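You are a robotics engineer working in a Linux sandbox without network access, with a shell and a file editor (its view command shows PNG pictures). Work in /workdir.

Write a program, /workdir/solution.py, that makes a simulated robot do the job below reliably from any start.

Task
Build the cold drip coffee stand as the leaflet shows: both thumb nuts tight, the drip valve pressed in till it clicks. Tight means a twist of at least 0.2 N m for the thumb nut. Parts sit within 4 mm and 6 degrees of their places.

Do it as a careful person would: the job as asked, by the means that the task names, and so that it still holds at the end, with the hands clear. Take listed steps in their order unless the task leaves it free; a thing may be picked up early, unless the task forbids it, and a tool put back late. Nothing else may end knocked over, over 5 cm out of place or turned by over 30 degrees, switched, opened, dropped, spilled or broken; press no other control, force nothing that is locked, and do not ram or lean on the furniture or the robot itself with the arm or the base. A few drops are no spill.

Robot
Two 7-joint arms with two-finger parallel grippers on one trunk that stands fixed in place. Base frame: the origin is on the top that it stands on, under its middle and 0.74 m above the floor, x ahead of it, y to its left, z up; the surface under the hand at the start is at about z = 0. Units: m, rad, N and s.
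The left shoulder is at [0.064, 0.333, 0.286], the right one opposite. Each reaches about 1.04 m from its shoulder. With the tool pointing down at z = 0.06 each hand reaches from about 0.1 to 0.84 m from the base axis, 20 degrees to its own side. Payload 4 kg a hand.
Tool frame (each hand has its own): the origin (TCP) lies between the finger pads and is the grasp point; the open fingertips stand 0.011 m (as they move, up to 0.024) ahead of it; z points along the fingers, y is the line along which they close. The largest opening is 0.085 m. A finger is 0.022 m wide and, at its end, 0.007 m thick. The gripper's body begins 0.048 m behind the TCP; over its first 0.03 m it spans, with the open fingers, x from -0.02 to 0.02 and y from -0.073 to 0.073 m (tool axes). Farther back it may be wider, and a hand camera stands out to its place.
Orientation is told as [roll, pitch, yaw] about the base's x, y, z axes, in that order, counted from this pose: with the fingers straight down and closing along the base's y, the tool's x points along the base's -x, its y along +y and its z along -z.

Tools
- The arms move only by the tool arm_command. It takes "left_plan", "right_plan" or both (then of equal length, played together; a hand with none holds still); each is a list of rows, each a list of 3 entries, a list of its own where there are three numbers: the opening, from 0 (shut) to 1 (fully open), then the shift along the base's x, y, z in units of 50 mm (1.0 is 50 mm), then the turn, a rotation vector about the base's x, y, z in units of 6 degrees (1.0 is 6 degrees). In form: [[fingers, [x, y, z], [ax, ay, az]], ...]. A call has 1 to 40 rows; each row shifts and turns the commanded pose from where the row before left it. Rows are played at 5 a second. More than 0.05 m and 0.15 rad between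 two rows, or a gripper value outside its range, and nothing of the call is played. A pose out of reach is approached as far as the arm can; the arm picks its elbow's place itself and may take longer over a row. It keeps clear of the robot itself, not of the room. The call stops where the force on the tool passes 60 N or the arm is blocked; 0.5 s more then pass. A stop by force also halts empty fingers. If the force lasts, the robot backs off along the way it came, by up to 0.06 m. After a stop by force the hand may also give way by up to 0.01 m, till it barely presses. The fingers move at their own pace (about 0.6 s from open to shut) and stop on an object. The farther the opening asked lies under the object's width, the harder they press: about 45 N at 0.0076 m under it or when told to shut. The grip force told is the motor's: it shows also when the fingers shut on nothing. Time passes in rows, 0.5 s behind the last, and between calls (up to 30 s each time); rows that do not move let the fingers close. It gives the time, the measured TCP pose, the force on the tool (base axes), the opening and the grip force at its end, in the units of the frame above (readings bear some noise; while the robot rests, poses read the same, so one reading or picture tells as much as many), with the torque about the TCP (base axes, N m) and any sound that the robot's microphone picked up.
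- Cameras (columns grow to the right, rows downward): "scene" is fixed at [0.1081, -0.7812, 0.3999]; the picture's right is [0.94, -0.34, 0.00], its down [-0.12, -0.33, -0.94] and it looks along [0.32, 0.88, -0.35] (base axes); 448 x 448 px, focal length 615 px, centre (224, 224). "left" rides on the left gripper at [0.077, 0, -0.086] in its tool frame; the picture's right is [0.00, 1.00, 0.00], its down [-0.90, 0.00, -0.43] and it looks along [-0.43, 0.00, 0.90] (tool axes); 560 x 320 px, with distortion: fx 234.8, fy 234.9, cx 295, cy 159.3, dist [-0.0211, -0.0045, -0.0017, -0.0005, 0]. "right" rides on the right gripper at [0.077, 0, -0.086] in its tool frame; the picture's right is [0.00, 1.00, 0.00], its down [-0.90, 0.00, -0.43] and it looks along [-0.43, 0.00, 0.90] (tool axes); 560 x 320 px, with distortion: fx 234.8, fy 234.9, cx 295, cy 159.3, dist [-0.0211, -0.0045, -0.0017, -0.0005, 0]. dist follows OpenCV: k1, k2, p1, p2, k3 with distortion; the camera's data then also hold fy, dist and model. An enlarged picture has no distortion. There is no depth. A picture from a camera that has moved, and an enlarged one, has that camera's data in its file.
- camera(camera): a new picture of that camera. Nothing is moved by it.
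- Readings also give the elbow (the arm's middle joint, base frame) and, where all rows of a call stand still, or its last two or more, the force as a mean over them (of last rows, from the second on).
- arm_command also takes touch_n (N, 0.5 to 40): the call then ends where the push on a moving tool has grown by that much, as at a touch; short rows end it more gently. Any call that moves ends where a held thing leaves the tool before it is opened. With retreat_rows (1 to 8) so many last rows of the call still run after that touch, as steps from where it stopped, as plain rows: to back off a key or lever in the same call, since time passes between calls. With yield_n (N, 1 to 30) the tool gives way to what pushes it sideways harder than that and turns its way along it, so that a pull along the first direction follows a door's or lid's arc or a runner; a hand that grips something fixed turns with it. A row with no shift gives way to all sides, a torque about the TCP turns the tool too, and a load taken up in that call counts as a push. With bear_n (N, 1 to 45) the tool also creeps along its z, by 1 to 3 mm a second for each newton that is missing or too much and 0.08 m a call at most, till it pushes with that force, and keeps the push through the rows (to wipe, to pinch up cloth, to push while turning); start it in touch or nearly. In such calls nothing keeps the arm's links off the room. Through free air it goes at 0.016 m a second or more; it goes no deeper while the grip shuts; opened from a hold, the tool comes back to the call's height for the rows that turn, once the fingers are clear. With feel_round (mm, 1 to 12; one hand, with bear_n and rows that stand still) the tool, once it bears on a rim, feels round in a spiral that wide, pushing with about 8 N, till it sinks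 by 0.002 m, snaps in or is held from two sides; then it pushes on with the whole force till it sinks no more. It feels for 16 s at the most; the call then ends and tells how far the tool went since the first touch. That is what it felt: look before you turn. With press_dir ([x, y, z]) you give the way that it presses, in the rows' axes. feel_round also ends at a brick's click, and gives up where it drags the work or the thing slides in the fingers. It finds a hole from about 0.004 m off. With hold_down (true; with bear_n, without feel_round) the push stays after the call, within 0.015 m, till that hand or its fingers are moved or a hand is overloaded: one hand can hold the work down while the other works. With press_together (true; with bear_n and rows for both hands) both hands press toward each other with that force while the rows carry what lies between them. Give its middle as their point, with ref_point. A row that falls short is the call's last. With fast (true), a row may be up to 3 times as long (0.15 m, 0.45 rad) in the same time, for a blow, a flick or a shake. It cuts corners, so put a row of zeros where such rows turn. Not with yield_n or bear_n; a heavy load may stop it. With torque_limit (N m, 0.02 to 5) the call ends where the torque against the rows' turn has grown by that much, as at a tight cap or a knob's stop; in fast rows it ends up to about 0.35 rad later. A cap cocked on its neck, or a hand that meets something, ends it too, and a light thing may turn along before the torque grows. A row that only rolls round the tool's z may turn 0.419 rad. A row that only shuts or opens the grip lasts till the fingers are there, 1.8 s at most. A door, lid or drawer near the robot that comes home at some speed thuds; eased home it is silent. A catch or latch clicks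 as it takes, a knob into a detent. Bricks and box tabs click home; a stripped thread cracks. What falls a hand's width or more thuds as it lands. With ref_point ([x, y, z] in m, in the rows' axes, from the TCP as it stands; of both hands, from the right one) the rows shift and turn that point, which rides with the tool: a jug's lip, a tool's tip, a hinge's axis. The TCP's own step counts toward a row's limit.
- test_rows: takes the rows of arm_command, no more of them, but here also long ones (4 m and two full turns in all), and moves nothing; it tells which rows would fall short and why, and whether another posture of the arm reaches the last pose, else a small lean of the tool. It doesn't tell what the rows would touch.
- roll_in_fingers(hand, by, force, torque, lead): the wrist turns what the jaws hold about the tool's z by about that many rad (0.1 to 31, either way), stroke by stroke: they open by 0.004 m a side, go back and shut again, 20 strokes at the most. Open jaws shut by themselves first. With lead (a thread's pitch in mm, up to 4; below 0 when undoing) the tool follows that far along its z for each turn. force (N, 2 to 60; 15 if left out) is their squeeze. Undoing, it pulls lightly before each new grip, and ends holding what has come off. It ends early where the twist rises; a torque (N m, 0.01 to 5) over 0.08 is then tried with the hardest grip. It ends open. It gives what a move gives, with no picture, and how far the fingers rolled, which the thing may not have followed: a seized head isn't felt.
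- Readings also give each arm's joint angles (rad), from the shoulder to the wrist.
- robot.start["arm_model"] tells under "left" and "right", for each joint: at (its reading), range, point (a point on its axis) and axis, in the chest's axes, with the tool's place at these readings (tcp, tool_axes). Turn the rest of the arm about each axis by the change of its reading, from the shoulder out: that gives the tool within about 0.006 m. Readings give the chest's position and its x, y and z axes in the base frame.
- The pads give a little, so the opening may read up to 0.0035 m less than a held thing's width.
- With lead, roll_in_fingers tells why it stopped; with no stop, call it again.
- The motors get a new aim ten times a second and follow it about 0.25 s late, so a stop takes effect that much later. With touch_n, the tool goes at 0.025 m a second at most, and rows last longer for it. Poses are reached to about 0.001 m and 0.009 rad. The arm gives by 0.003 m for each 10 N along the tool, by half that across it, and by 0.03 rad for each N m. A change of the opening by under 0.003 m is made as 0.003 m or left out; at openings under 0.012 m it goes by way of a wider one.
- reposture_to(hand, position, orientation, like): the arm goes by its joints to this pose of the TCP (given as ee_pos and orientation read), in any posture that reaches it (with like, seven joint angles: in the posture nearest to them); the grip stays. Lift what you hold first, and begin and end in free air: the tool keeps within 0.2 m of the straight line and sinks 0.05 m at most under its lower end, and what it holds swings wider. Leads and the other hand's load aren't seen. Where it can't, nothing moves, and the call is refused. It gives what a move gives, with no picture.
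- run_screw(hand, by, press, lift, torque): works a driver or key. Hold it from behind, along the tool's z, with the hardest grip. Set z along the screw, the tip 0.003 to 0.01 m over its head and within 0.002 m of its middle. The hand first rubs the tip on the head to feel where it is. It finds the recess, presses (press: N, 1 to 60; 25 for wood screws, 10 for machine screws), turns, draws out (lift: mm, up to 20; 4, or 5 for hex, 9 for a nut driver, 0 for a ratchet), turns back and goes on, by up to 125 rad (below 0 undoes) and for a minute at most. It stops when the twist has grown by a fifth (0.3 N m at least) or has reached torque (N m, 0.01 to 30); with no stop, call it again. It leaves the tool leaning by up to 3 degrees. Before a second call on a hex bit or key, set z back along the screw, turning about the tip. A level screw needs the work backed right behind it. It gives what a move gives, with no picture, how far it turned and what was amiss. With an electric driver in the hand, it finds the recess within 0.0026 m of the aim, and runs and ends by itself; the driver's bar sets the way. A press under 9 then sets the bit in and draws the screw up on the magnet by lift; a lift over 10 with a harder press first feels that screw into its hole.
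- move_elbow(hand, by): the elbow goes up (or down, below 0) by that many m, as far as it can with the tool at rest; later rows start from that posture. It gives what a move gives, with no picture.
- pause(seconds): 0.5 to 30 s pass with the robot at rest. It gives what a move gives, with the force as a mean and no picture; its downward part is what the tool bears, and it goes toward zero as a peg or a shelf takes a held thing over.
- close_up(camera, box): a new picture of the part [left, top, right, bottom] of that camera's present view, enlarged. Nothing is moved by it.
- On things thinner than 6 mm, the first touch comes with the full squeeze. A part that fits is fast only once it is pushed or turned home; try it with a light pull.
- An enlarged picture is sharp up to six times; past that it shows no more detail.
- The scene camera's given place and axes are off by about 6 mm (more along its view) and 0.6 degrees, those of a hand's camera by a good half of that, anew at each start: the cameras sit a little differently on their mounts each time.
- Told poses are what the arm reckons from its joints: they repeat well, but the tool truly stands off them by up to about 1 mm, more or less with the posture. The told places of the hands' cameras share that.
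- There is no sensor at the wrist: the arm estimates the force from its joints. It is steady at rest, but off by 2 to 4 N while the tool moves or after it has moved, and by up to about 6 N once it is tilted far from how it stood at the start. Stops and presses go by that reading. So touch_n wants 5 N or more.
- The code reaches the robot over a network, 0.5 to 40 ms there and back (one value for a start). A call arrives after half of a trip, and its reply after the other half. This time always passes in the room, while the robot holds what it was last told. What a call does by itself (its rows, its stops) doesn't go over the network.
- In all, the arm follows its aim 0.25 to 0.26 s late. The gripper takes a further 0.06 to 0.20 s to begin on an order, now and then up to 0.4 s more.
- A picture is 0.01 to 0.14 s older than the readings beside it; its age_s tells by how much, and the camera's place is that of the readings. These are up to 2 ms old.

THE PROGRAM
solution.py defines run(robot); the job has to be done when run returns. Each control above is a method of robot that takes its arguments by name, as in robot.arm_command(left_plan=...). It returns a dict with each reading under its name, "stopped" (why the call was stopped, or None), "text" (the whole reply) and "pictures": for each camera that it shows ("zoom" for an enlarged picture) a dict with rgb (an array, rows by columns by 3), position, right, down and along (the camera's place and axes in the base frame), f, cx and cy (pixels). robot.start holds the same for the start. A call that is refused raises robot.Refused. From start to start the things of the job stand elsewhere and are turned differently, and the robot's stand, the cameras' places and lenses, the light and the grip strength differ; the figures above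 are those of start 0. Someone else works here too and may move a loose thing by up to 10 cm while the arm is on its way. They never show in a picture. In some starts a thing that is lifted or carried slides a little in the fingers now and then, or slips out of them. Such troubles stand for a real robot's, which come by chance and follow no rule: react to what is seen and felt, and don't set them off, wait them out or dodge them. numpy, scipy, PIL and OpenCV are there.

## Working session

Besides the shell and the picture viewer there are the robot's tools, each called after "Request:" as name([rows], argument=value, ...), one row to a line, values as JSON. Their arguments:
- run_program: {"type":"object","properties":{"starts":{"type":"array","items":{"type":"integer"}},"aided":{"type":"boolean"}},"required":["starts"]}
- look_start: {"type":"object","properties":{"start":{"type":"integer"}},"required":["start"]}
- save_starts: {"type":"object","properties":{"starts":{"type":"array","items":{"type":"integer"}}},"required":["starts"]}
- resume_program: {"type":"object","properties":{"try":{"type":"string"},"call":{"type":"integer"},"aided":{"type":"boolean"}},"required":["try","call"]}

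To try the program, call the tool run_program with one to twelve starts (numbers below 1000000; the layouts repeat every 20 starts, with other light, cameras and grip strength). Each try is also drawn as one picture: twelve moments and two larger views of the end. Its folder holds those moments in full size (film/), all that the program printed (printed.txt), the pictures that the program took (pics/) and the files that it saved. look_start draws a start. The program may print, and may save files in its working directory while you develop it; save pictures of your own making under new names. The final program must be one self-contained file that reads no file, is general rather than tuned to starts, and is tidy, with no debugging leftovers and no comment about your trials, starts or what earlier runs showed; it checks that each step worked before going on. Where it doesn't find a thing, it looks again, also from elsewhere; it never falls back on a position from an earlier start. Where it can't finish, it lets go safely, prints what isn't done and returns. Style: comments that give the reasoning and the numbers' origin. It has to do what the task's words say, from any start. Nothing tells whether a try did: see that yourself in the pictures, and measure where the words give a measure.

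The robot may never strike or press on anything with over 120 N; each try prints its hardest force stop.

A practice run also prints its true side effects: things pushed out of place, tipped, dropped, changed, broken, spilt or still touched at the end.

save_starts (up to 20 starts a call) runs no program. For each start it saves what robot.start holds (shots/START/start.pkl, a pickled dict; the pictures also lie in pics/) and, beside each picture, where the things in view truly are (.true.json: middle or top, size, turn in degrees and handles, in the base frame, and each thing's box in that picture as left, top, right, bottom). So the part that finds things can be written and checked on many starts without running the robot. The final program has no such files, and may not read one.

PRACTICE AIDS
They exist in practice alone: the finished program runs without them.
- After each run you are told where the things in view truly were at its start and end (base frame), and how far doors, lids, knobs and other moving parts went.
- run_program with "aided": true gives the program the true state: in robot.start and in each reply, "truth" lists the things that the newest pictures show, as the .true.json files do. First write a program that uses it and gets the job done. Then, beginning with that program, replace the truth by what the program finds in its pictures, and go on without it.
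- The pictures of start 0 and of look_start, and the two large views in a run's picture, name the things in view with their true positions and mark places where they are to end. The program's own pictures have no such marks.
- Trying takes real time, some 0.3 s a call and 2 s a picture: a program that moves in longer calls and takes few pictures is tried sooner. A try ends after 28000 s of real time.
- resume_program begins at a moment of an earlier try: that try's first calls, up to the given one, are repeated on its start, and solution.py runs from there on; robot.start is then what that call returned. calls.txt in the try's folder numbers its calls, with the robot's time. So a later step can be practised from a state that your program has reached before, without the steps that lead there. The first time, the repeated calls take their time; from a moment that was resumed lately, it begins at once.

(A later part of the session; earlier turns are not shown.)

Request:
run_program(starts=[40,41,42,43,44,45,46,47,48,49,50,51], aided=true)

```text
start 40: the program ran to its end; ended at 638 s after 435 calls; force stops 0; side effects: ct long is still touched; picture: runs/030_start40/film.png
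truly, at the start (base frame, m): stand base middle [0.176, 0.121, 0.132], turned -128.0 degrees; long sleeve middle [0.587, 0.453, 0.07], turned -90.0 degrees; short sleeve middle [0.586, 0.353, 0.053], turned -90.0 degrees; stand shelf middle [0.395, 0.323, 0.017], turned -70.0 degrees; long sleeve middle [0.586, 0.403, 0.07], turned -90.0 degrees; short sleeve middle [0.586, 0.303, 0.053], turned -90.0 degrees; stand shelf middle [0.48, 0.353, 0.017], turned -70.0 degrees; coffee jug middle [0.462, 0.129, 0.046], turned 176.0 degrees; grounds cup middle [0.384, -0.002, 0.034], turned 121.0 degrees; water tank middle [0.445, -0.126, 0.051], turned 133.0 degrees; steel filter middle [0.345, 0.188, 0.023], turned 168.0 degrees; cup lid middle [0.465, -0.277, 0.008], turned 30.0 degrees; tank lid middle [0.294, -0.246, 0.008], turned -179.0 degrees; thumb nut middle [0.291, 0.389, 0.007], turned 1.0 degrees; thumb nut middle [0.33, 0.615, 0.007], turned 122.0 degrees; drip valve middle [0.488, -0.019, 0.066], turned -90.0 degrees
truly, at the end (base frame, m): stand base middle [0.178, 0.115, 0.132], turned -124.0 degrees; long sleeve middle [0.218, 0.173, 0.082], turned -154.0 degrees; short sleeve middle [0.586, 0.353, 0.053], turned -90.0 degrees; stand shelf middle [0.395, 0.323, 0.017], turned -70.0 degrees; long sleeve middle [0.37, 0.656, 0.362], turned 120.0 degrees; short sleeve middle [0.586, 0.303, 0.053], turned -90.0 degrees; stand shelf middle [0.48, 0.353, 0.017], turned -70.0 degrees; coffee jug middle [0.462, 0.129, 0.046], turned 176.0 degrees; grounds cup middle [0.384, -0.002, 0.034], turned 121.0 degrees; water tank middle [0.445, -0.126, 0.051], turned 133.0 degrees; steel filter middle [0.345, 0.188, 0.023], turned 168.0 degrees; cup lid middle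 [0.465, -0.277, 0.008], turned 30.0 degrees; tank lid middle [0.294, -0.246, 0.008], turned -179.0 degrees; thumb nut middle [0.291, 0.389, 0.007], turned 1.0 degrees; thumb nut middle [0.33, 0.615, 0.007], turned 122.0 degrees; drip valve middle [0.488, -0.019, 0.066], turned -90.0 degrees
0   RETRY long sleeve 209.35
  RETRY long sleeve 208.37
  RETRY long sleeve 212.21
  RETRY long sleeve 203.90
  RETRY long sleeve 209.83
  RETRY long sleeve 208.00
Looking again, since the long sleeve does not go into its place.
  RETRY long sleeve 208.33
  RETRY long sleeve 206.67
  RETRY long sleeve 207.56
  RETRY long sleeve 242.71
  RETRY long sleeve 206.45
  RETRY long sleeve 206.72
Looking again, since the long sleeve does not go into its place.
  RETRY long sleeve 213.75
  RETRY long sleeve 212.44
  RETRY long sleeve 212.75
  RETRY long sleeve 207.65
  RETRY long sleeve 210.23
  RETRY long sleeve 242.74
Looking again, since the long sleeve does not go into its place.
  RETRY long sleeve 210.69
  RETRY long sleeve 210.53
  RETRY long sleeve 210.17
  RETRY long sleeve 243.12
  RETRY long sleeve 204.80
  RETRY long sleeve 203.36
Looking again, since the long sleeve does not go into its place.
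  RETRY long sleeve 218.03
  RETRY long sleeve 215.22
  RETRY long sleeve 213.72
  RETRY long sleeve 212.17
  RETRY long sleeve 210.85
  RETRY long sleeve 242.62
Looking again, since the long sleeve does not go into its place.
ENDED Trouble('the right arm finds no way')

start 41: the program ran to its end; ended at 1325 s after 524 calls; force stops 0; side effects: none; picture: runs/030_start41/film.png
truly, at the start (base frame, m): stand base middle [0.291, 0.04, 0.132], turned -2.0 degrees; long sleeve middle [0.49, 0.242, 0.07], turned -89.0 degrees; short sleeve middle [0.491, 0.142, 0.053], turned -89.0 degrees; stand shelf middle [0.308, 0.258, 0.017], turned -84.0 degrees; long sleeve middle [0.491, 0.192, 0.07], turned -89.0 degrees; short sleeve middle [0.492, 0.092, 0.053], turned -89.0 degrees; stand shelf middle [0.397, 0.268, 0.017], turned -84.0 degrees; coffee jug middle [0.31, -0.281, 0.046], turned -155.0 degrees; grounds cup middle [0.391, -0.083, 0.034], turned 45.0 degrees; water tank middle [0.163, -0.19, 0.051], turned -48.0 degrees; steel filter middle [0.506, -0.022, 0.023], turned -2.0 degrees; cup lid middle [0.515, -0.403, 0.008], turned -91.0 degrees; tank lid middle [0.429, -0.384, 0.008], turned 173.0 degrees; thumb nut middle [0.624, 0.302, 0.007], turned 90.0 degrees; drip valve middle [0.513, -0.114, 0.066], turned -105.0 degrees; valve holder middle [0.512, -0.113, 0.016], turned -105.0 degrees
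truly, at the end (base frame, m): stand base middle [0.291, 0.04, 0.132], turned -2.0 degrees; long sleeve middle [0.361, 0.038, 0.082], turned -101.0 degrees; short sleeve middle [0.221, 0.043, 0.194], turned 29.0 degrees; stand shelf middle [0.291, 0.041, 0.147], turned 178.0 degrees; long sleeve middle [0.221, 0.042, 0.082], turned -131.0 degrees; short sleeve middle [0.361, 0.038, 0.194], turned 88.0 degrees; stand shelf middle [0.291, 0.04, 0.242], turned 178.0 degrees; coffee jug middle [0.291, 0.039, 0.062], turned 83.0 degrees; grounds cup middle [0.292, 0.042, 0.17], turned 43.0 degrees; water tank middle [0.29, 0.04, 0.281], turned -50.0 degrees; steel filter middle [0.292, 0.042, 0.178], turned -95.0 degrees; cup lid middle [0.292, 0.042, 0.204], turned -122.0 degrees; tank lid middle [0.29, 0.04, 0.332], turned 152.0 degrees; thumb nut middle [0.361, 0.038, 0.254], turned 35.0 degrees; thumb nut middle [0.221, 0.043, 0.254], turned 15.0 degrees; drip valve middle [0.29, 0.039, 0.298], turned 163.0 degrees
0 1 2 3 4 5 6 7 8 9 10 11 12 13 ENDED Trouble('the drip valve does not click')

start 42: the program ran to its end; ended at 1452 s after 614 calls; force stops 0; side effects: none; picture: runs/030_start42/film.png
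truly, at the start (base frame, m): stand base middle [0.321, -0.059, 0.132], turned -173.0 degrees; long sleeve middle [0.454, 0.357, 0.07], turned -83.0 degrees; short sleeve middle [0.466, 0.258, 0.053], turned -83.0 degrees; stand shelf middle [0.163, 0.209, 0.017], turned -99.0 degrees; long sleeve middle [0.46, 0.308, 0.07], turned -83.0 degrees; short sleeve middle [0.472, 0.208, 0.053], turned -83.0 degrees; stand shelf middle [0.252, 0.195, 0.017], turned -99.0 degrees; coffee jug middle [0.128, -0.109, 0.046], turned -111.0 degrees; grounds cup middle [0.239, -0.349, 0.034], turned 146.0 degrees; water tank middle [0.384, -0.192, 0.051], turned -21.0 degrees; steel filter middle [0.409, 0.064, 0.023], turned 10.0 degrees; cup lid middle [0.348, -0.401, 0.008], turned 154.0 degrees; thumb nut middle [0.206, 0.046, 0.007], turned -66.0 degrees; thumb nut middle [0.564, 0.345, 0.007], turned 109.0 degrees; drip valve middle [0.362, -0.288, 0.066], turned -83.0 degrees; leaflet middle [0.618, -0.064, 0.133], turned -89.0 degrees
truly, at the end (base frame, m): stand base middle [0.322, -0.059, 0.132], turned -173.0 degrees; long sleeve middle [0.391, -0.05, 0.082], turned -106.0 degrees; short sleeve middle [0.392, -0.05, 0.194], turned -96.0 degrees; stand shelf middle [0.322, -0.059, 0.147], turned 7.0 degrees; long sleeve middle [0.252, -0.068, 0.082], turned 54.0 degrees; short sleeve middle [0.252, -0.068, 0.194], turned -115.0 degrees; stand shelf middle [0.322, -0.059, 0.242], turned -173.0 degrees; coffee jug middle [0.321, -0.059, 0.062], turned 16.0 degrees; water tank middle [0.323, -0.059, 0.281], turned -74.0 degrees; steel filter middle [0.322, -0.059, 0.178], turned 18.0 degrees; tank lid middle [0.323, -0.059, 0.332], turned -41.0 degrees; thumb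 nut middle [0.252, -0.068, 0.254], turned -86.0 degrees; thumb nut middle [0.391, -0.051, 0.254], turned 52.0 degrees; drip valve middle [0.322, -0.059, 0.298], turned 104.0 degrees
0 1 2   RETRY shelf 121.27
  RETRY shelf 121.37
  RETRY shelf 121.55
  RETRY shelf 121.52
  RETRY shelf 121.53
  RETRY shelf 121.53
Looking again, since the shelf does not go into its place.
3 Looking again, since the grounds cup is not where it was.
4 5 6 7 8 9 10 11 12 13 ENDED Trouble('the drip valve does not click')

start 43: the program ran to its end; ended at 1273 s after 505 calls; force stops 0; side effects: none; picture: runs/030_start43/film.png
truly, at the start (base frame, m): stand base middle [0.199, -0.014, 0.132], turned -174.0 degrees; long sleeve middle [0.439, 0.443, 0.07], turned -76.0 degrees; short sleeve middle [0.463, 0.346, 0.053], turned -76.0 degrees; stand shelf middle [0.238, 0.394, 0.017], turned -67.0 degrees; long sleeve middle [0.451, 0.395, 0.07], turned -76.0 degrees; short sleeve middle [0.475, 0.298, 0.053], turned -76.0 degrees; stand shelf middle [0.321, 0.43, 0.017], turned -67.0 degrees; coffee jug middle [0.318, 0.106, 0.046], turned 54.0 degrees; grounds cup middle [0.28, 0.201, 0.034], turned -85.0 degrees; water tank middle [0.582, -0.147, 0.051], turned 30.0 degrees; cup lid middle [0.355, -0.293, 0.008], turned 51.0 degrees; tank lid middle [0.434, 0.014, 0.008], turned -176.0 degrees; thumb nut middle [0.158, 0.523, 0.007], turned -97.0 degrees; thumb nut middle [0.456, 0.209, 0.007], turned -69.0 degrees; drip valve middle [0.43, -0.125, 0.066], turned -85.0 degrees; valve holder middle [0.429, -0.125, 0.016], turned -85.0 degrees
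truly, at the end (base frame, m): stand base middle [0.198, -0.014, 0.132], turned -174.0 degrees; long sleeve middle [0.268, -0.007, 0.082], turned -130.0 degrees; short sleeve middle [0.129, -0.021, 0.194], turned -139.0 degrees; stand shelf middle [0.199, -0.014, 0.242], turned 6.0 degrees; long sleeve middle [0.129, -0.021, 0.082], turned 40.0 degrees; short sleeve middle [0.269, -0.007, 0.194], turned 71.0 degrees; stand shelf middle [0.198, -0.014, 0.147], turned 6.0 degrees; coffee jug middle [0.198, -0.014, 0.062], turned 120.0 degrees; grounds cup middle [0.199, -0.014, 0.17], turned -79.0 degrees; water tank middle [0.199, -0.014, 0.281], turned -44.0 degrees; cup lid middle [0.199, -0.014, 0.204], turned 27.0 degrees; tank lid middle [0.199, -0.014, 0.332], turned -172.0 degrees; thumb nut middle [0.129, -0.021, 0.254], turned -115.0 degrees; thumb nut middle [0.268, -0.007, 0.254], turned -97.0 degrees; drip valve middle [0.199, -0.014, 0.296], turned -129.0 degrees; yellow lid middle [0.3, -0.728, 0.02], turned -90.0 degrees
0 1 2 3 4 5 6 7 8 9 10 11 12 13 14

start 44: the program ran to its end; ended at 1415 s after 579 calls; force stops 0; side effects: none; picture: runs/030_start44/film.png
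truly, at the start (base frame, m): stand base middle [0.303, 0.05, 0.132], turned 128.0 degrees; long sleeve middle [0.501, 0.295, 0.07], turned -82.0 degrees; short sleeve middle [0.516, 0.196, 0.053], turned -82.0 degrees; stand shelf middle [0.2, 0.274, 0.017], turned -88.0 degrees; long sleeve middle [0.508, 0.245, 0.07], turned -82.0 degrees; short sleeve middle [0.523, 0.146, 0.053], turned -82.0 degrees; stand shelf middle [0.29, 0.277, 0.017], turned -88.0 degrees; coffee jug middle [0.446, -0.214, 0.046], turned -177.0 degrees; grounds cup middle [0.588, -0.418, 0.034], turned -112.0 degrees; water tank middle [0.509, -0.089, 0.051], turned 88.0 degrees; steel filter middle [0.503, 0.024, 0.023], turned 47.0 degrees; cup lid middle [0.246, -0.284, 0.008], turned -118.0 degrees; tank lid middle [0.441, -0.35, 0.008], turned 135.0 degrees; thumb nut middle [0.573, 0.498, 0.007], turned 93.0 degrees; thumb nut middle [0.622, 0.291, 0.007], turned -69.0 degrees; drip valve middle [0.529, -0.175, 0.066], turned -94.0 degrees
truly, at the end (base frame, m): stand base middle [0.303, 0.052, 0.132], turned 129.0 degrees; long sleeve middle [0.258, 0.106, 0.082], turned 49.0 degrees; short sleeve middle [0.347, -0.003, 0.194], turned 38.0 degrees; stand shelf middle [0.303, 0.052, 0.147], turned 129.0 degrees; long sleeve middle [0.347, -0.003, 0.082], turned -137.0 degrees; short sleeve middle [0.258, 0.105, 0.194], turned -112.0 degrees; stand shelf middle [0.302, 0.051, 0.242], turned 129.0 degrees; coffee jug middle [0.302, 0.051, 0.062], turned -148.0 degrees; grounds cup middle [0.303, 0.052, 0.17], turned -23.0 degrees; water tank middle [0.302, 0.051, 0.281], turned 137.0 degrees; steel filter middle [0.303, 0.053, 0.178], turned 86.0 degrees; cup lid middle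 [0.303, 0.052, 0.204], turned 12.0 degrees; tank lid middle [0.302, 0.052, 0.332], turned -116.0 degrees; thumb nut middle [0.259, 0.106, 0.254], turned 136.0 degrees; thumb nut middle [0.347, -0.003, 0.254], turned -17.0 degrees; drip valve middle [0.301, 0.051, 0.298], turned -167.0 degrees
  RETRY long sleeve 207.29
  RETRY long sleeve 206.58
  RETRY long sleeve 204.96
0 1   RETRY jug 7.30
2 Looking again, since the right arm finds no way.
3 4 5 6 7 8 9 10 11 12 13 ENDED Trouble('the drip valve does not click')

start 45: the program ran to its end; ended at 96 s after 43 calls; force stops 0; side effects: none; picture: runs/030_start45/film.png
truly, at the start (base frame, m): stand base middle [0.317, 0.018, 0.132], turned -27.0 degrees; long sleeve middle [0.395, 0.315, 0.07], turned -88.0 degrees; short sleeve middle [0.398, 0.215, 0.053], turned -88.0 degrees; stand shelf middle [0.161, 0.312, 0.017], turned -98.0 degrees; long sleeve middle [0.396, 0.265, 0.07], turned -88.0 degrees; short sleeve middle [0.399, 0.166, 0.053], turned -88.0 degrees; stand shelf middle [0.25, 0.3, 0.017], turned -98.0 degrees; coffee jug middle [0.127, -0.015, 0.046], turned -104.0 degrees; grounds cup middle [0.215, -0.342, 0.034], turned 70.0 degrees; water tank middle [0.188, -0.155, 0.051], turned 169.0 degrees; steel filter middle [0.323, -0.28, 0.023], turned -143.0 degrees; cup lid middle [0.047, -0.214, 0.008], turned -171.0 degrees; tank lid middle [0.465, -0.346, 0.008], turned -36.0 degrees; thumb nut middle [0.497, 0.34, 0.007], turned -50.0 degrees; thumb nut middle [0.526, 0.398, 0.007], turned -7.0 degrees; drip valve middle [0.383, -0.149, 0.066], turned -101.0 degrees
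truly, at the end (base frame, m): stand base middle [0.317, 0.018, 0.132], turned -27.0 degrees; long sleeve middle [0.395, 0.315, 0.07], turned -88.0 degrees; short sleeve middle [0.398, 0.215, 0.053], turned -88.0 degrees; stand shelf middle [0.161, 0.312, 0.017], turned -98.0 degrees; long sleeve middle [0.396, 0.265, 0.07], turned -88.0 degrees; short sleeve middle [0.399, 0.166, 0.053], turned -88.0 degrees; stand shelf middle [0.25, 0.3, 0.017], turned -98.0 degrees; coffee jug middle [0.127, -0.015, 0.046], turned -104.0 degrees; grounds cup middle [0.215, -0.342, 0.034], turned 70.0 degrees; water tank middle [0.188, -0.155, 0.051], turned 169.0 degrees; steel filter middle [0.323, -0.28, 0.023], turned -143.0 degrees; cup lid middle [0.047, -0.214, 0.008], turned -171.0 degrees; tank lid middle [0.465, -0.346, 0.008], turned -36.0 degrees; thumb nut middle [0.497, 0.34, 0.007], turned -50.0 degrees; thumb nut middle [0.526, 0.398, 0.007], turned -7.0 degrees; drip valve middle [0.383, -0.149, 0.066], turned -101.0 degrees
ENDED Trouble('the right arm was stopped on its way: stopped in row 9 (right hand): the arm was blocked; the commanded pose is now the measured one')

start 46: the program ran to its end; ended at 705 s after 350 calls; force stops 0; side effects: ct shelf is still touched; picture: runs/030_start46/film.png
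truly, at the start (base frame, m): stand base middle [0.189, 0.083, 0.132], turned -73.0 degrees; long sleeve middle [0.494, 0.423, 0.07], turned -103.0 degrees; short sleeve middle [0.473, 0.325, 0.053], turned -103.0 degrees; stand shelf middle [0.254, 0.363, 0.017], turned -94.0 degrees; long sleeve middle [0.483, 0.374, 0.07], turned -103.0 degrees; short sleeve middle [0.462, 0.276, 0.053], turned -103.0 degrees; stand shelf middle [0.343, 0.357, 0.017], turned -94.0 degrees; coffee jug middle [0.417, 0.057, 0.046], turned 94.0 degrees; grounds cup middle [0.239, -0.145, 0.034], turned -80.0 degrees; water tank middle [0.335, -0.209, 0.051], turned -157.0 degrees; steel filter middle [0.469, 0.195, 0.023], turned -130.0 degrees; cup lid middle [0.194, -0.301, 0.008], turned 91.0 degrees; tank lid middle [0.498, -0.302, 0.008], turned -89.0 degrees; thumb nut middle [0.15, 0.23, 0.007], turned -48.0 degrees; thumb nut middle [0.492, 0.535, 0.007], turned 134.0 degrees; drip valve middle [0.429, -0.11, 0.066], turned -119.0 degrees
truly, at the end (base frame, m): stand base middle [0.189, 0.083, 0.132], turned -73.0 degrees; long sleeve middle [0.21, 0.016, 0.082], turned 24.0 degrees; short sleeve middle [0.209, 0.015, 0.195], turned 174.0 degrees; stand shelf middle [0.254, 0.363, 0.147], turned -94.0 degrees; long sleeve middle [0.17, 0.15, 0.082], turned -64.0 degrees; short sleeve middle [0.17, 0.15, 0.195], turned 34.0 degrees; stand shelf middle [0.19, 0.082, 0.147], turned 107.0 degrees; coffee jug middle [0.188, 0.083, 0.062], turned -110.0 degrees; grounds cup middle [0.189, 0.082, 0.17], turned 27.0 degrees; water tank middle [0.335, -0.209, 0.051], turned -157.0 degrees; steel filter middle [0.189, 0.082, 0.179], turned -44.0 degrees; cup lid middle [0.189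, 0.082, 0.205], turned -63.0 degrees; tank lid middle [0.498, -0.302, 0.008], turned -89.0 degrees; thumb nut middle [0.15, 0.23, 0.007], turned -48.0 degrees; thumb nut middle [0.492, 0.535, 0.007], turned 134.0 degrees; drip valve middle [0.429, -0.11, 0.066], turned -119.0 degrees
0 Looking again, since the long sleeve has slipped from the fingers.
1 2 3 4 5 6 7 8 Looking again, since the right arm finds no way.
ENDED Trouble('the right arm finds no way')

start 47: the program ran to its end; ended at 1328 s after 486 calls; force stops 0; side effects: none; picture: runs/030_start47/film.png
truly, at the start (base frame, m): stand base middle [0.305, 0.194, 0.132], turned -177.0 degrees; long sleeve middle [0.526, 0.42, 0.07], turned -58.0 degrees; short sleeve middle [0.579, 0.336, 0.053], turned -58.0 degrees; stand shelf middle [0.35, 0.388, 0.017], turned -89.0 degrees; long sleeve middle [0.553, 0.378, 0.07], turned -58.0 degrees; short sleeve middle [0.606, 0.294, 0.053], turned -58.0 degrees; stand shelf middle [0.44, 0.39, 0.017], turned -89.0 degrees; coffee jug middle [0.469, 0.104, 0.046], turned -60.0 degrees; grounds cup middle [0.472, -0.256, 0.034], turned 62.0 degrees; water tank middle [0.465, -0.16, 0.051], turned -101.0 degrees; steel filter middle [0.294, 0.043, 0.023], turned 16.0 degrees; cup lid middle [0.205, -0.081, 0.008], turned 110.0 degrees; tank lid middle [0.21, -0.259, 0.008], turned 38.0 degrees; thumb nut middle [0.511, 0.51, 0.007], turned -39.0 degrees; thumb nut middle [0.17, 0.401, 0.007], turned -22.0 degrees; drip valve middle [0.439, -0.071, 0.066], turned -108.0 degrees
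truly, at the end (base frame, m): stand base middle [0.305, 0.195, 0.132], turned -178.0 degrees; long sleeve middle [0.374, 0.197, 0.082], turned 72.0 degrees; short sleeve middle [0.374, 0.197, 0.194], turned 70.0 degrees; stand shelf middle [0.305, 0.195, 0.242], turned -178.0 degrees; long sleeve middle [0.234, 0.192, 0.082], turned -75.0 degrees; short sleeve middle [0.234, 0.191, 0.194], turned 64.0 degrees; stand shelf middle [0.304, 0.195, 0.147], turned -178.0 degrees; coffee jug middle [0.304, 0.195, 0.062], turned -18.0 degrees; grounds cup middle [0.304, 0.195, 0.17], turned 14.0 degrees; water tank middle [0.306, 0.195, 0.281], turned -129.0 degrees; steel filter middle [0.304, 0.195, 0.178], turned 18.0 degrees; cup lid middle [0.303, 0.195, 0.204], turned 107.0 degrees; tank lid middle [0.306, 0.195, 0.332], turned 40.0 degrees; thumb nut middle [0.375, 0.198, 0.254], turned -103.0 degrees; thumb nut middle [0.235, 0.192, 0.254], turned -43.0 degrees; drip valve middle [0.336, -0.036, 0.008], turned -17.0 degrees
0 1 2 3 4 5 6 7 8 9 10 11 12 13 Looking again, since the drip valve has slipped from the fingers.
ENDED Trouble('the right arm finds no way')

start 48: the program ran to its end; ended at 1381 s after 559 calls; force stops 0; side effects: none; picture: runs/030_start48/film.png
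truly, at the start (base frame, m): stand base middle [0.394, 0.036, 0.132], turned 175.0 degrees; long sleeve middle [0.515, 0.381, 0.07], turned -97.0 degrees; short sleeve middle [0.502, 0.282, 0.053], turned -97.0 degrees; stand shelf middle [0.244, 0.287, 0.017], turned -125.0 degrees; long sleeve middle [0.509, 0.331, 0.07], turned -97.0 degrees; short sleeve middle [0.496, 0.232, 0.053], turned -97.0 degrees; stand shelf middle [0.318, 0.235, 0.017], turned -125.0 degrees; coffee jug middle [0.327, -0.094, 0.046], turned 138.0 degrees; grounds cup middle [0.331, -0.22, 0.034], turned 166.0 degrees; water tank middle [0.519, -0.244, 0.051], turned -34.0 degrees; steel filter middle [0.42, -0.149, 0.023], turned 90.0 degrees; cup lid middle [0.154, -0.192, 0.008], turned 147.0 degrees; tank lid middle [0.367, -0.407, 0.008], turned -171.0 degrees; thumb nut middle [0.409, 0.365, 0.007], turned 112.0 degrees; thumb nut middle [0.296, 0.46, 0.007], turned 110.0 degrees; drip valve middle [0.512, -0.119, 0.066], turned -103.0 degrees
truly, at the end (base frame, m): stand base middle [0.394, 0.036, 0.132], turned 175.0 degrees; long sleeve middle [0.324, 0.042, 0.082], turned 7.0 degrees; short sleeve middle [0.502, 0.282, 0.053], turned -97.0 degrees; stand shelf middle [0.244, 0.287, 0.017], turned -125.0 degrees; long sleeve middle [0.581, 0.307, 0.014], turned -93.0 degrees; short sleeve middle [0.496, 0.232, 0.053], turned -97.0 degrees; stand shelf middle [0.318, 0.235, 0.017], turned -125.0 degrees; coffee jug middle [0.327, -0.094, 0.046], turned 138.0 degrees; grounds cup middle [0.331, -0.22, 0.034], turned 166.0 degrees; water tank middle [0.519, -0.244, 0.051], turned -34.0 degrees; steel filter middle [0.42, -0.149, 0.023], turned 90.0 degrees; cup lid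 middle [0.154, -0.192, 0.008], turned 147.0 degrees; tank lid middle [0.367, -0.407, 0.008], turned -171.0 degrees; thumb nut middle [0.409, 0.365, 0.007], turned 112.0 degrees; thumb nut middle [0.296, 0.46, 0.007], turned 110.0 degrees; drip valve middle [0.512, -0.119, 0.066], turned -103.0 degrees
0 Looking again, since the long sleeve has slipped from the fingers.
Looking again, since the fingers did not shut on the long sleeve.
Looking again, since the fingers did not shut on the long sleeve.
Looking again, since the fingers did not shut on the long sleeve.
Looking again, since the fingers did not shut on the long sleeve.
Looking again, since the fingers did not shut on the long sleeve.
Looking again, since the fingers did not shut on the long sleeve.
Looking again, since the fingers did not shut on the long sleeve.
Looking again, since the fingers did not shut on the long sleeve.
Looking again, since the fingers did not shut on the long sleeve.
ENDED Trouble('the long sleeve is not in its place after 10 attempts')

start 49: the program ran to its end; ended at 1301 s after 617 calls; force stops 0; side effects: none; picture: runs/030_start49/film.png
truly, at the start (base frame, m): stand base middle [0.42, 0.06, 0.132], turned -144.0 degrees; long sleeve middle [0.537, 0.38, 0.07], turned -87.0 degrees; short sleeve middle [0.543, 0.28, 0.053], turned -87.0 degrees; stand shelf middle [0.351, 0.29, 0.017], turned -72.0 degrees; long sleeve middle [0.54, 0.33, 0.07], turned -87.0 degrees; short sleeve middle [0.545, 0.23, 0.053], turned -87.0 degrees; stand shelf middle [0.436, 0.318, 0.017], turned -72.0 degrees; coffee jug middle [0.485, -0.16, 0.046], turned -47.0 degrees; grounds cup middle [0.284, -0.103, 0.034], turned -71.0 degrees; water tank middle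 [0.385, -0.232, 0.051], turned 39.0 degrees; steel filter middle [0.262, 0.105, 0.023], turned 158.0 degrees; cup lid middle [0.409, -0.332, 0.008], turned -69.0 degrees; tank lid middle [0.178, -0.191, 0.008], turned -136.0 degrees; thumb nut middle [0.188, 0.149, 0.007], turned -134.0 degrees; thumb nut middle [0.419, 0.441, 0.007], turned 85.0 degrees; drip valve middle [0.388, -0.109, 0.066], turned -72.0 degrees
truly, at the end (base frame, m): stand base middle [0.416, 0.056, 0.132], turned -150.0 degrees; long sleeve middle [0.477, 0.091, 0.082], turned -117.0 degrees; short sleeve middle [0.542, 0.28, 0.053], turned -86.0 degrees; stand shelf middle [0.351, 0.29, 0.017], turned -72.0 degrees; long sleeve middle [0.356, 0.022, 0.082], turned 0.0 degrees; short sleeve middle [0.545, 0.23, 0.053], turned -86.0 degrees; stand shelf middle [0.436, 0.318, 0.017], turned -72.0 degrees; coffee jug middle [0.485, -0.16, 0.046], turned -47.0 degrees; grounds cup middle [0.284, -0.103, 0.034], turned -71.0 degrees; water tank middle [0.385, -0.232, 0.051], turned 39.0 degrees; steel filter middle [0.262, 0.105, 0.023], turned 158.0 degrees; cup lid middle [0.409, -0.332, 0.008], turned -69.0 degrees; tank lid middle [0.178, -0.191, 0.008], turned -136.0 degrees; thumb nut middle [0.188, 0.149, 0.007], turned -134.0 degrees; thumb nut middle [0.419, 0.441, 0.007], turned 85.0 degrees; drip valve middle [0.388, -0.109, 0.066], turned -72.0 degrees
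0   RETRY long sleeve 216.90
  RETRY long sleeve 223.28
  RETRY long sleeve 241.60
  RETRY long sleeve 221.26
  RETRY long sleeve 241.75
  RETRY long sleeve 221.67
Looking again, since the long sleeve does not go into its place.
  RETRY long sleeve 220.36
  RETRY long sleeve 220.73
  RETRY long sleeve 217.99
  RETRY long sleeve 219.56
  RETRY long sleeve 217.78
  RETRY long sleeve 217.07
Looking again, since the long sleeve does not go into its place.
  RETRY long sleeve 213.08
  RETRY long sleeve 211.04
  RETRY long sleeve 201.87
  RETRY long sleeve 190.69
  RETRY long sleeve 241.97
Looking again, since the long sleeve does not stay where it was put.
Looking again, since the long sleeve is not where it was.
Looking again, since the long sleeve is not where it was.
Looking again, since the fingers did not shut on the long sleeve.
Looking again, since the fingers did not shut on the long sleeve.
Looking again, since the fingers did not shut on the long sleeve.
Looking again, since the fingers did not shut on the long sleeve.
Looking again, since the fingers did not shut on the long sleeve.
ENDED Trouble('the long sleeve is not in its place after 10 attempts')

start 50: the program ran to its end; ended at 548 s after 197 calls; force stops 0; side effects: none; picture: runs/030_start50/film.png
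truly, at the start (base frame, m): stand base middle [0.26, 0.069, 0.132], turned -111.0 degrees; long sleeve middle [0.487, 0.419, 0.07], turned -83.0 degrees; short sleeve middle [0.499, 0.32, 0.053], turned -83.0 degrees; stand shelf middle [0.206, 0.318, 0.017], turned -79.0 degrees; long sleeve middle [0.493, 0.369, 0.07], turned -83.0 degrees; short sleeve middle [0.505, 0.27, 0.053], turned -83.0 degrees; stand shelf middle [0.295, 0.335, 0.017], turned -79.0 degrees; coffee jug middle [0.239, -0.174, 0.046], turned 114.0 degrees; grounds cup middle [0.449, -0.317, 0.034], turned -93.0 degrees; water tank middle [0.418, 0.089, 0.051], turned -138.0 degrees; steel filter middle [0.498, 0.065, 0.023], turned -90.0 degrees; cup lid middle [0.555, -0.27, 0.008], turned 28.0 degrees; tank lid middle [0.344, -0.132, 0.008], turned -67.0 degrees; thumb nut middle [0.453, 0.506, 0.007], turned 166.0 degrees; thumb nut middle [0.57, 0.303, 0.007], turned 13.0 degrees; drip valve middle [0.483, -0.116, 0.066], turned -80.0 degrees
truly, at the end (base frame, m): stand base middle [0.26, 0.069, 0.132], turned -111.0 degrees; long sleeve middle [0.286, 0.134, 0.082], turned -134.0 degrees; short sleeve middle [0.499, 0.32, 0.053], turned -83.0 degrees; stand shelf middle [0.206, 0.318, 0.017], turned -79.0 degrees; long sleeve middle [0.493, 0.369, 0.07], turned -83.0 degrees; short sleeve middle [0.505, 0.27, 0.053], turned -83.0 degrees; stand shelf middle [0.295, 0.335, 0.017], turned -79.0 degrees; coffee jug middle [0.239, -0.174, 0.046], turned 114.0 degrees; grounds cup middle [0.449, -0.317, 0.034], turned -93.0 degrees; water tank middle [0.418, 0.089, 0.051], turned -138.0 degrees; steel filter middle [0.498, 0.065, 0.023], turned -90.0 degrees; cup lid middle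 [0.555, -0.27, 0.008], turned 28.0 degrees; tank lid middle [0.344, -0.132, 0.008], turned -67.0 degrees; thumb nut middle [0.453, 0.506, 0.007], turned 166.0 degrees; thumb nut middle [0.57, 0.303, 0.007], turned 13.0 degrees; drip valve middle [0.483, -0.116, 0.066], turned -80.0 degrees
Looking again, since the long sleeve does not stay where it was put.
ENDED Trouble('the short sleeve is nowhere to be seen')

start 51: the program ran to its end; ended at 1396 s after 583 calls; force stops 0; side effects: none; picture: runs/030_start51/film.png
truly, at the start (base frame, m): stand base middle [0.203, 0.153, 0.132], turned -135.0 degrees; long sleeve middle [0.434, 0.447, 0.07], turned -93.0 degrees; short sleeve middle [0.429, 0.347, 0.053], turned -93.0 degrees; stand shelf middle [0.255, 0.392, 0.017], turned -87.0 degrees; long sleeve middle [0.431, 0.397, 0.07], turned -93.0 degrees; short sleeve middle [0.427, 0.297, 0.053], turned -93.0 degrees; stand shelf middle [0.345, 0.397, 0.017], turned -87.0 degrees; coffee jug middle [0.405, 0.104, 0.046], turned -76.0 degrees; grounds cup middle [0.251, -0.323, 0.034], turned 94.0 degrees; water tank middle [0.366, -0.147, 0.051], turned 160.0 degrees; steel filter middle [0.451, 0.197, 0.023], turned -61.0 degrees; tank lid middle [0.394, -0.007, 0.008], turned 22.0 degrees; thumb nut middle [0.136, 0.435, 0.007], turned 22.0 degrees; thumb nut middle [0.23, 0.534, 0.007], turned -124.0 degrees; drip valve middle [0.462, -0.1, 0.066], turned -101.0 degrees; valve holder middle [0.461, -0.099, 0.016], turned -101.0 degrees
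truly, at the end (base frame, m): stand base middle [0.203, 0.153, 0.132], turned -135.0 degrees; long sleeve middle [0.154, 0.103, 0.082], turned -38.0 degrees; short sleeve middle [0.153, 0.104, 0.194], turned 11.0 degrees; stand shelf middle [0.203, 0.153, 0.242], turned -135.0 degrees; long sleeve middle [0.261, 0.192, 0.082], turned -78.0 degrees; short sleeve middle [0.253, 0.203, 0.194], turned 62.0 degrees; stand shelf middle [0.203, 0.152, 0.147], turned 45.0 degrees; coffee jug middle [0.204, 0.153, 0.062], turned -59.0 degrees; grounds cup middle [0.203, 0.152, 0.17], turned 139.0 degrees; water tank middle [0.202, 0.153, 0.281], turned -155.0 degrees; steel filter middle [0.203, 0.151, 0.178], turned -34.0 degrees; cup lid middle [0.203, 0.152, 0.204], turned -132.0 degrees; tank lid middle [0.202, 0.154, 0.332], turned 68.0 degrees; thumb nut middle [0.253, 0.202, 0.254], turned 29.0 degrees; drip valve middle [0.202, 0.153, 0.298], turned 16.0 degrees; yellow lid middle [0.3, -0.728, 0.02], turned -90.0 degrees
  RETRY long sleeve 255.16
0 1 2 3 4 5 Looking again, since the cup lid has slipped from the fingers.
6 7 8 9 10 11 12 13 ENDED Trouble('the drip valve does not click')
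```

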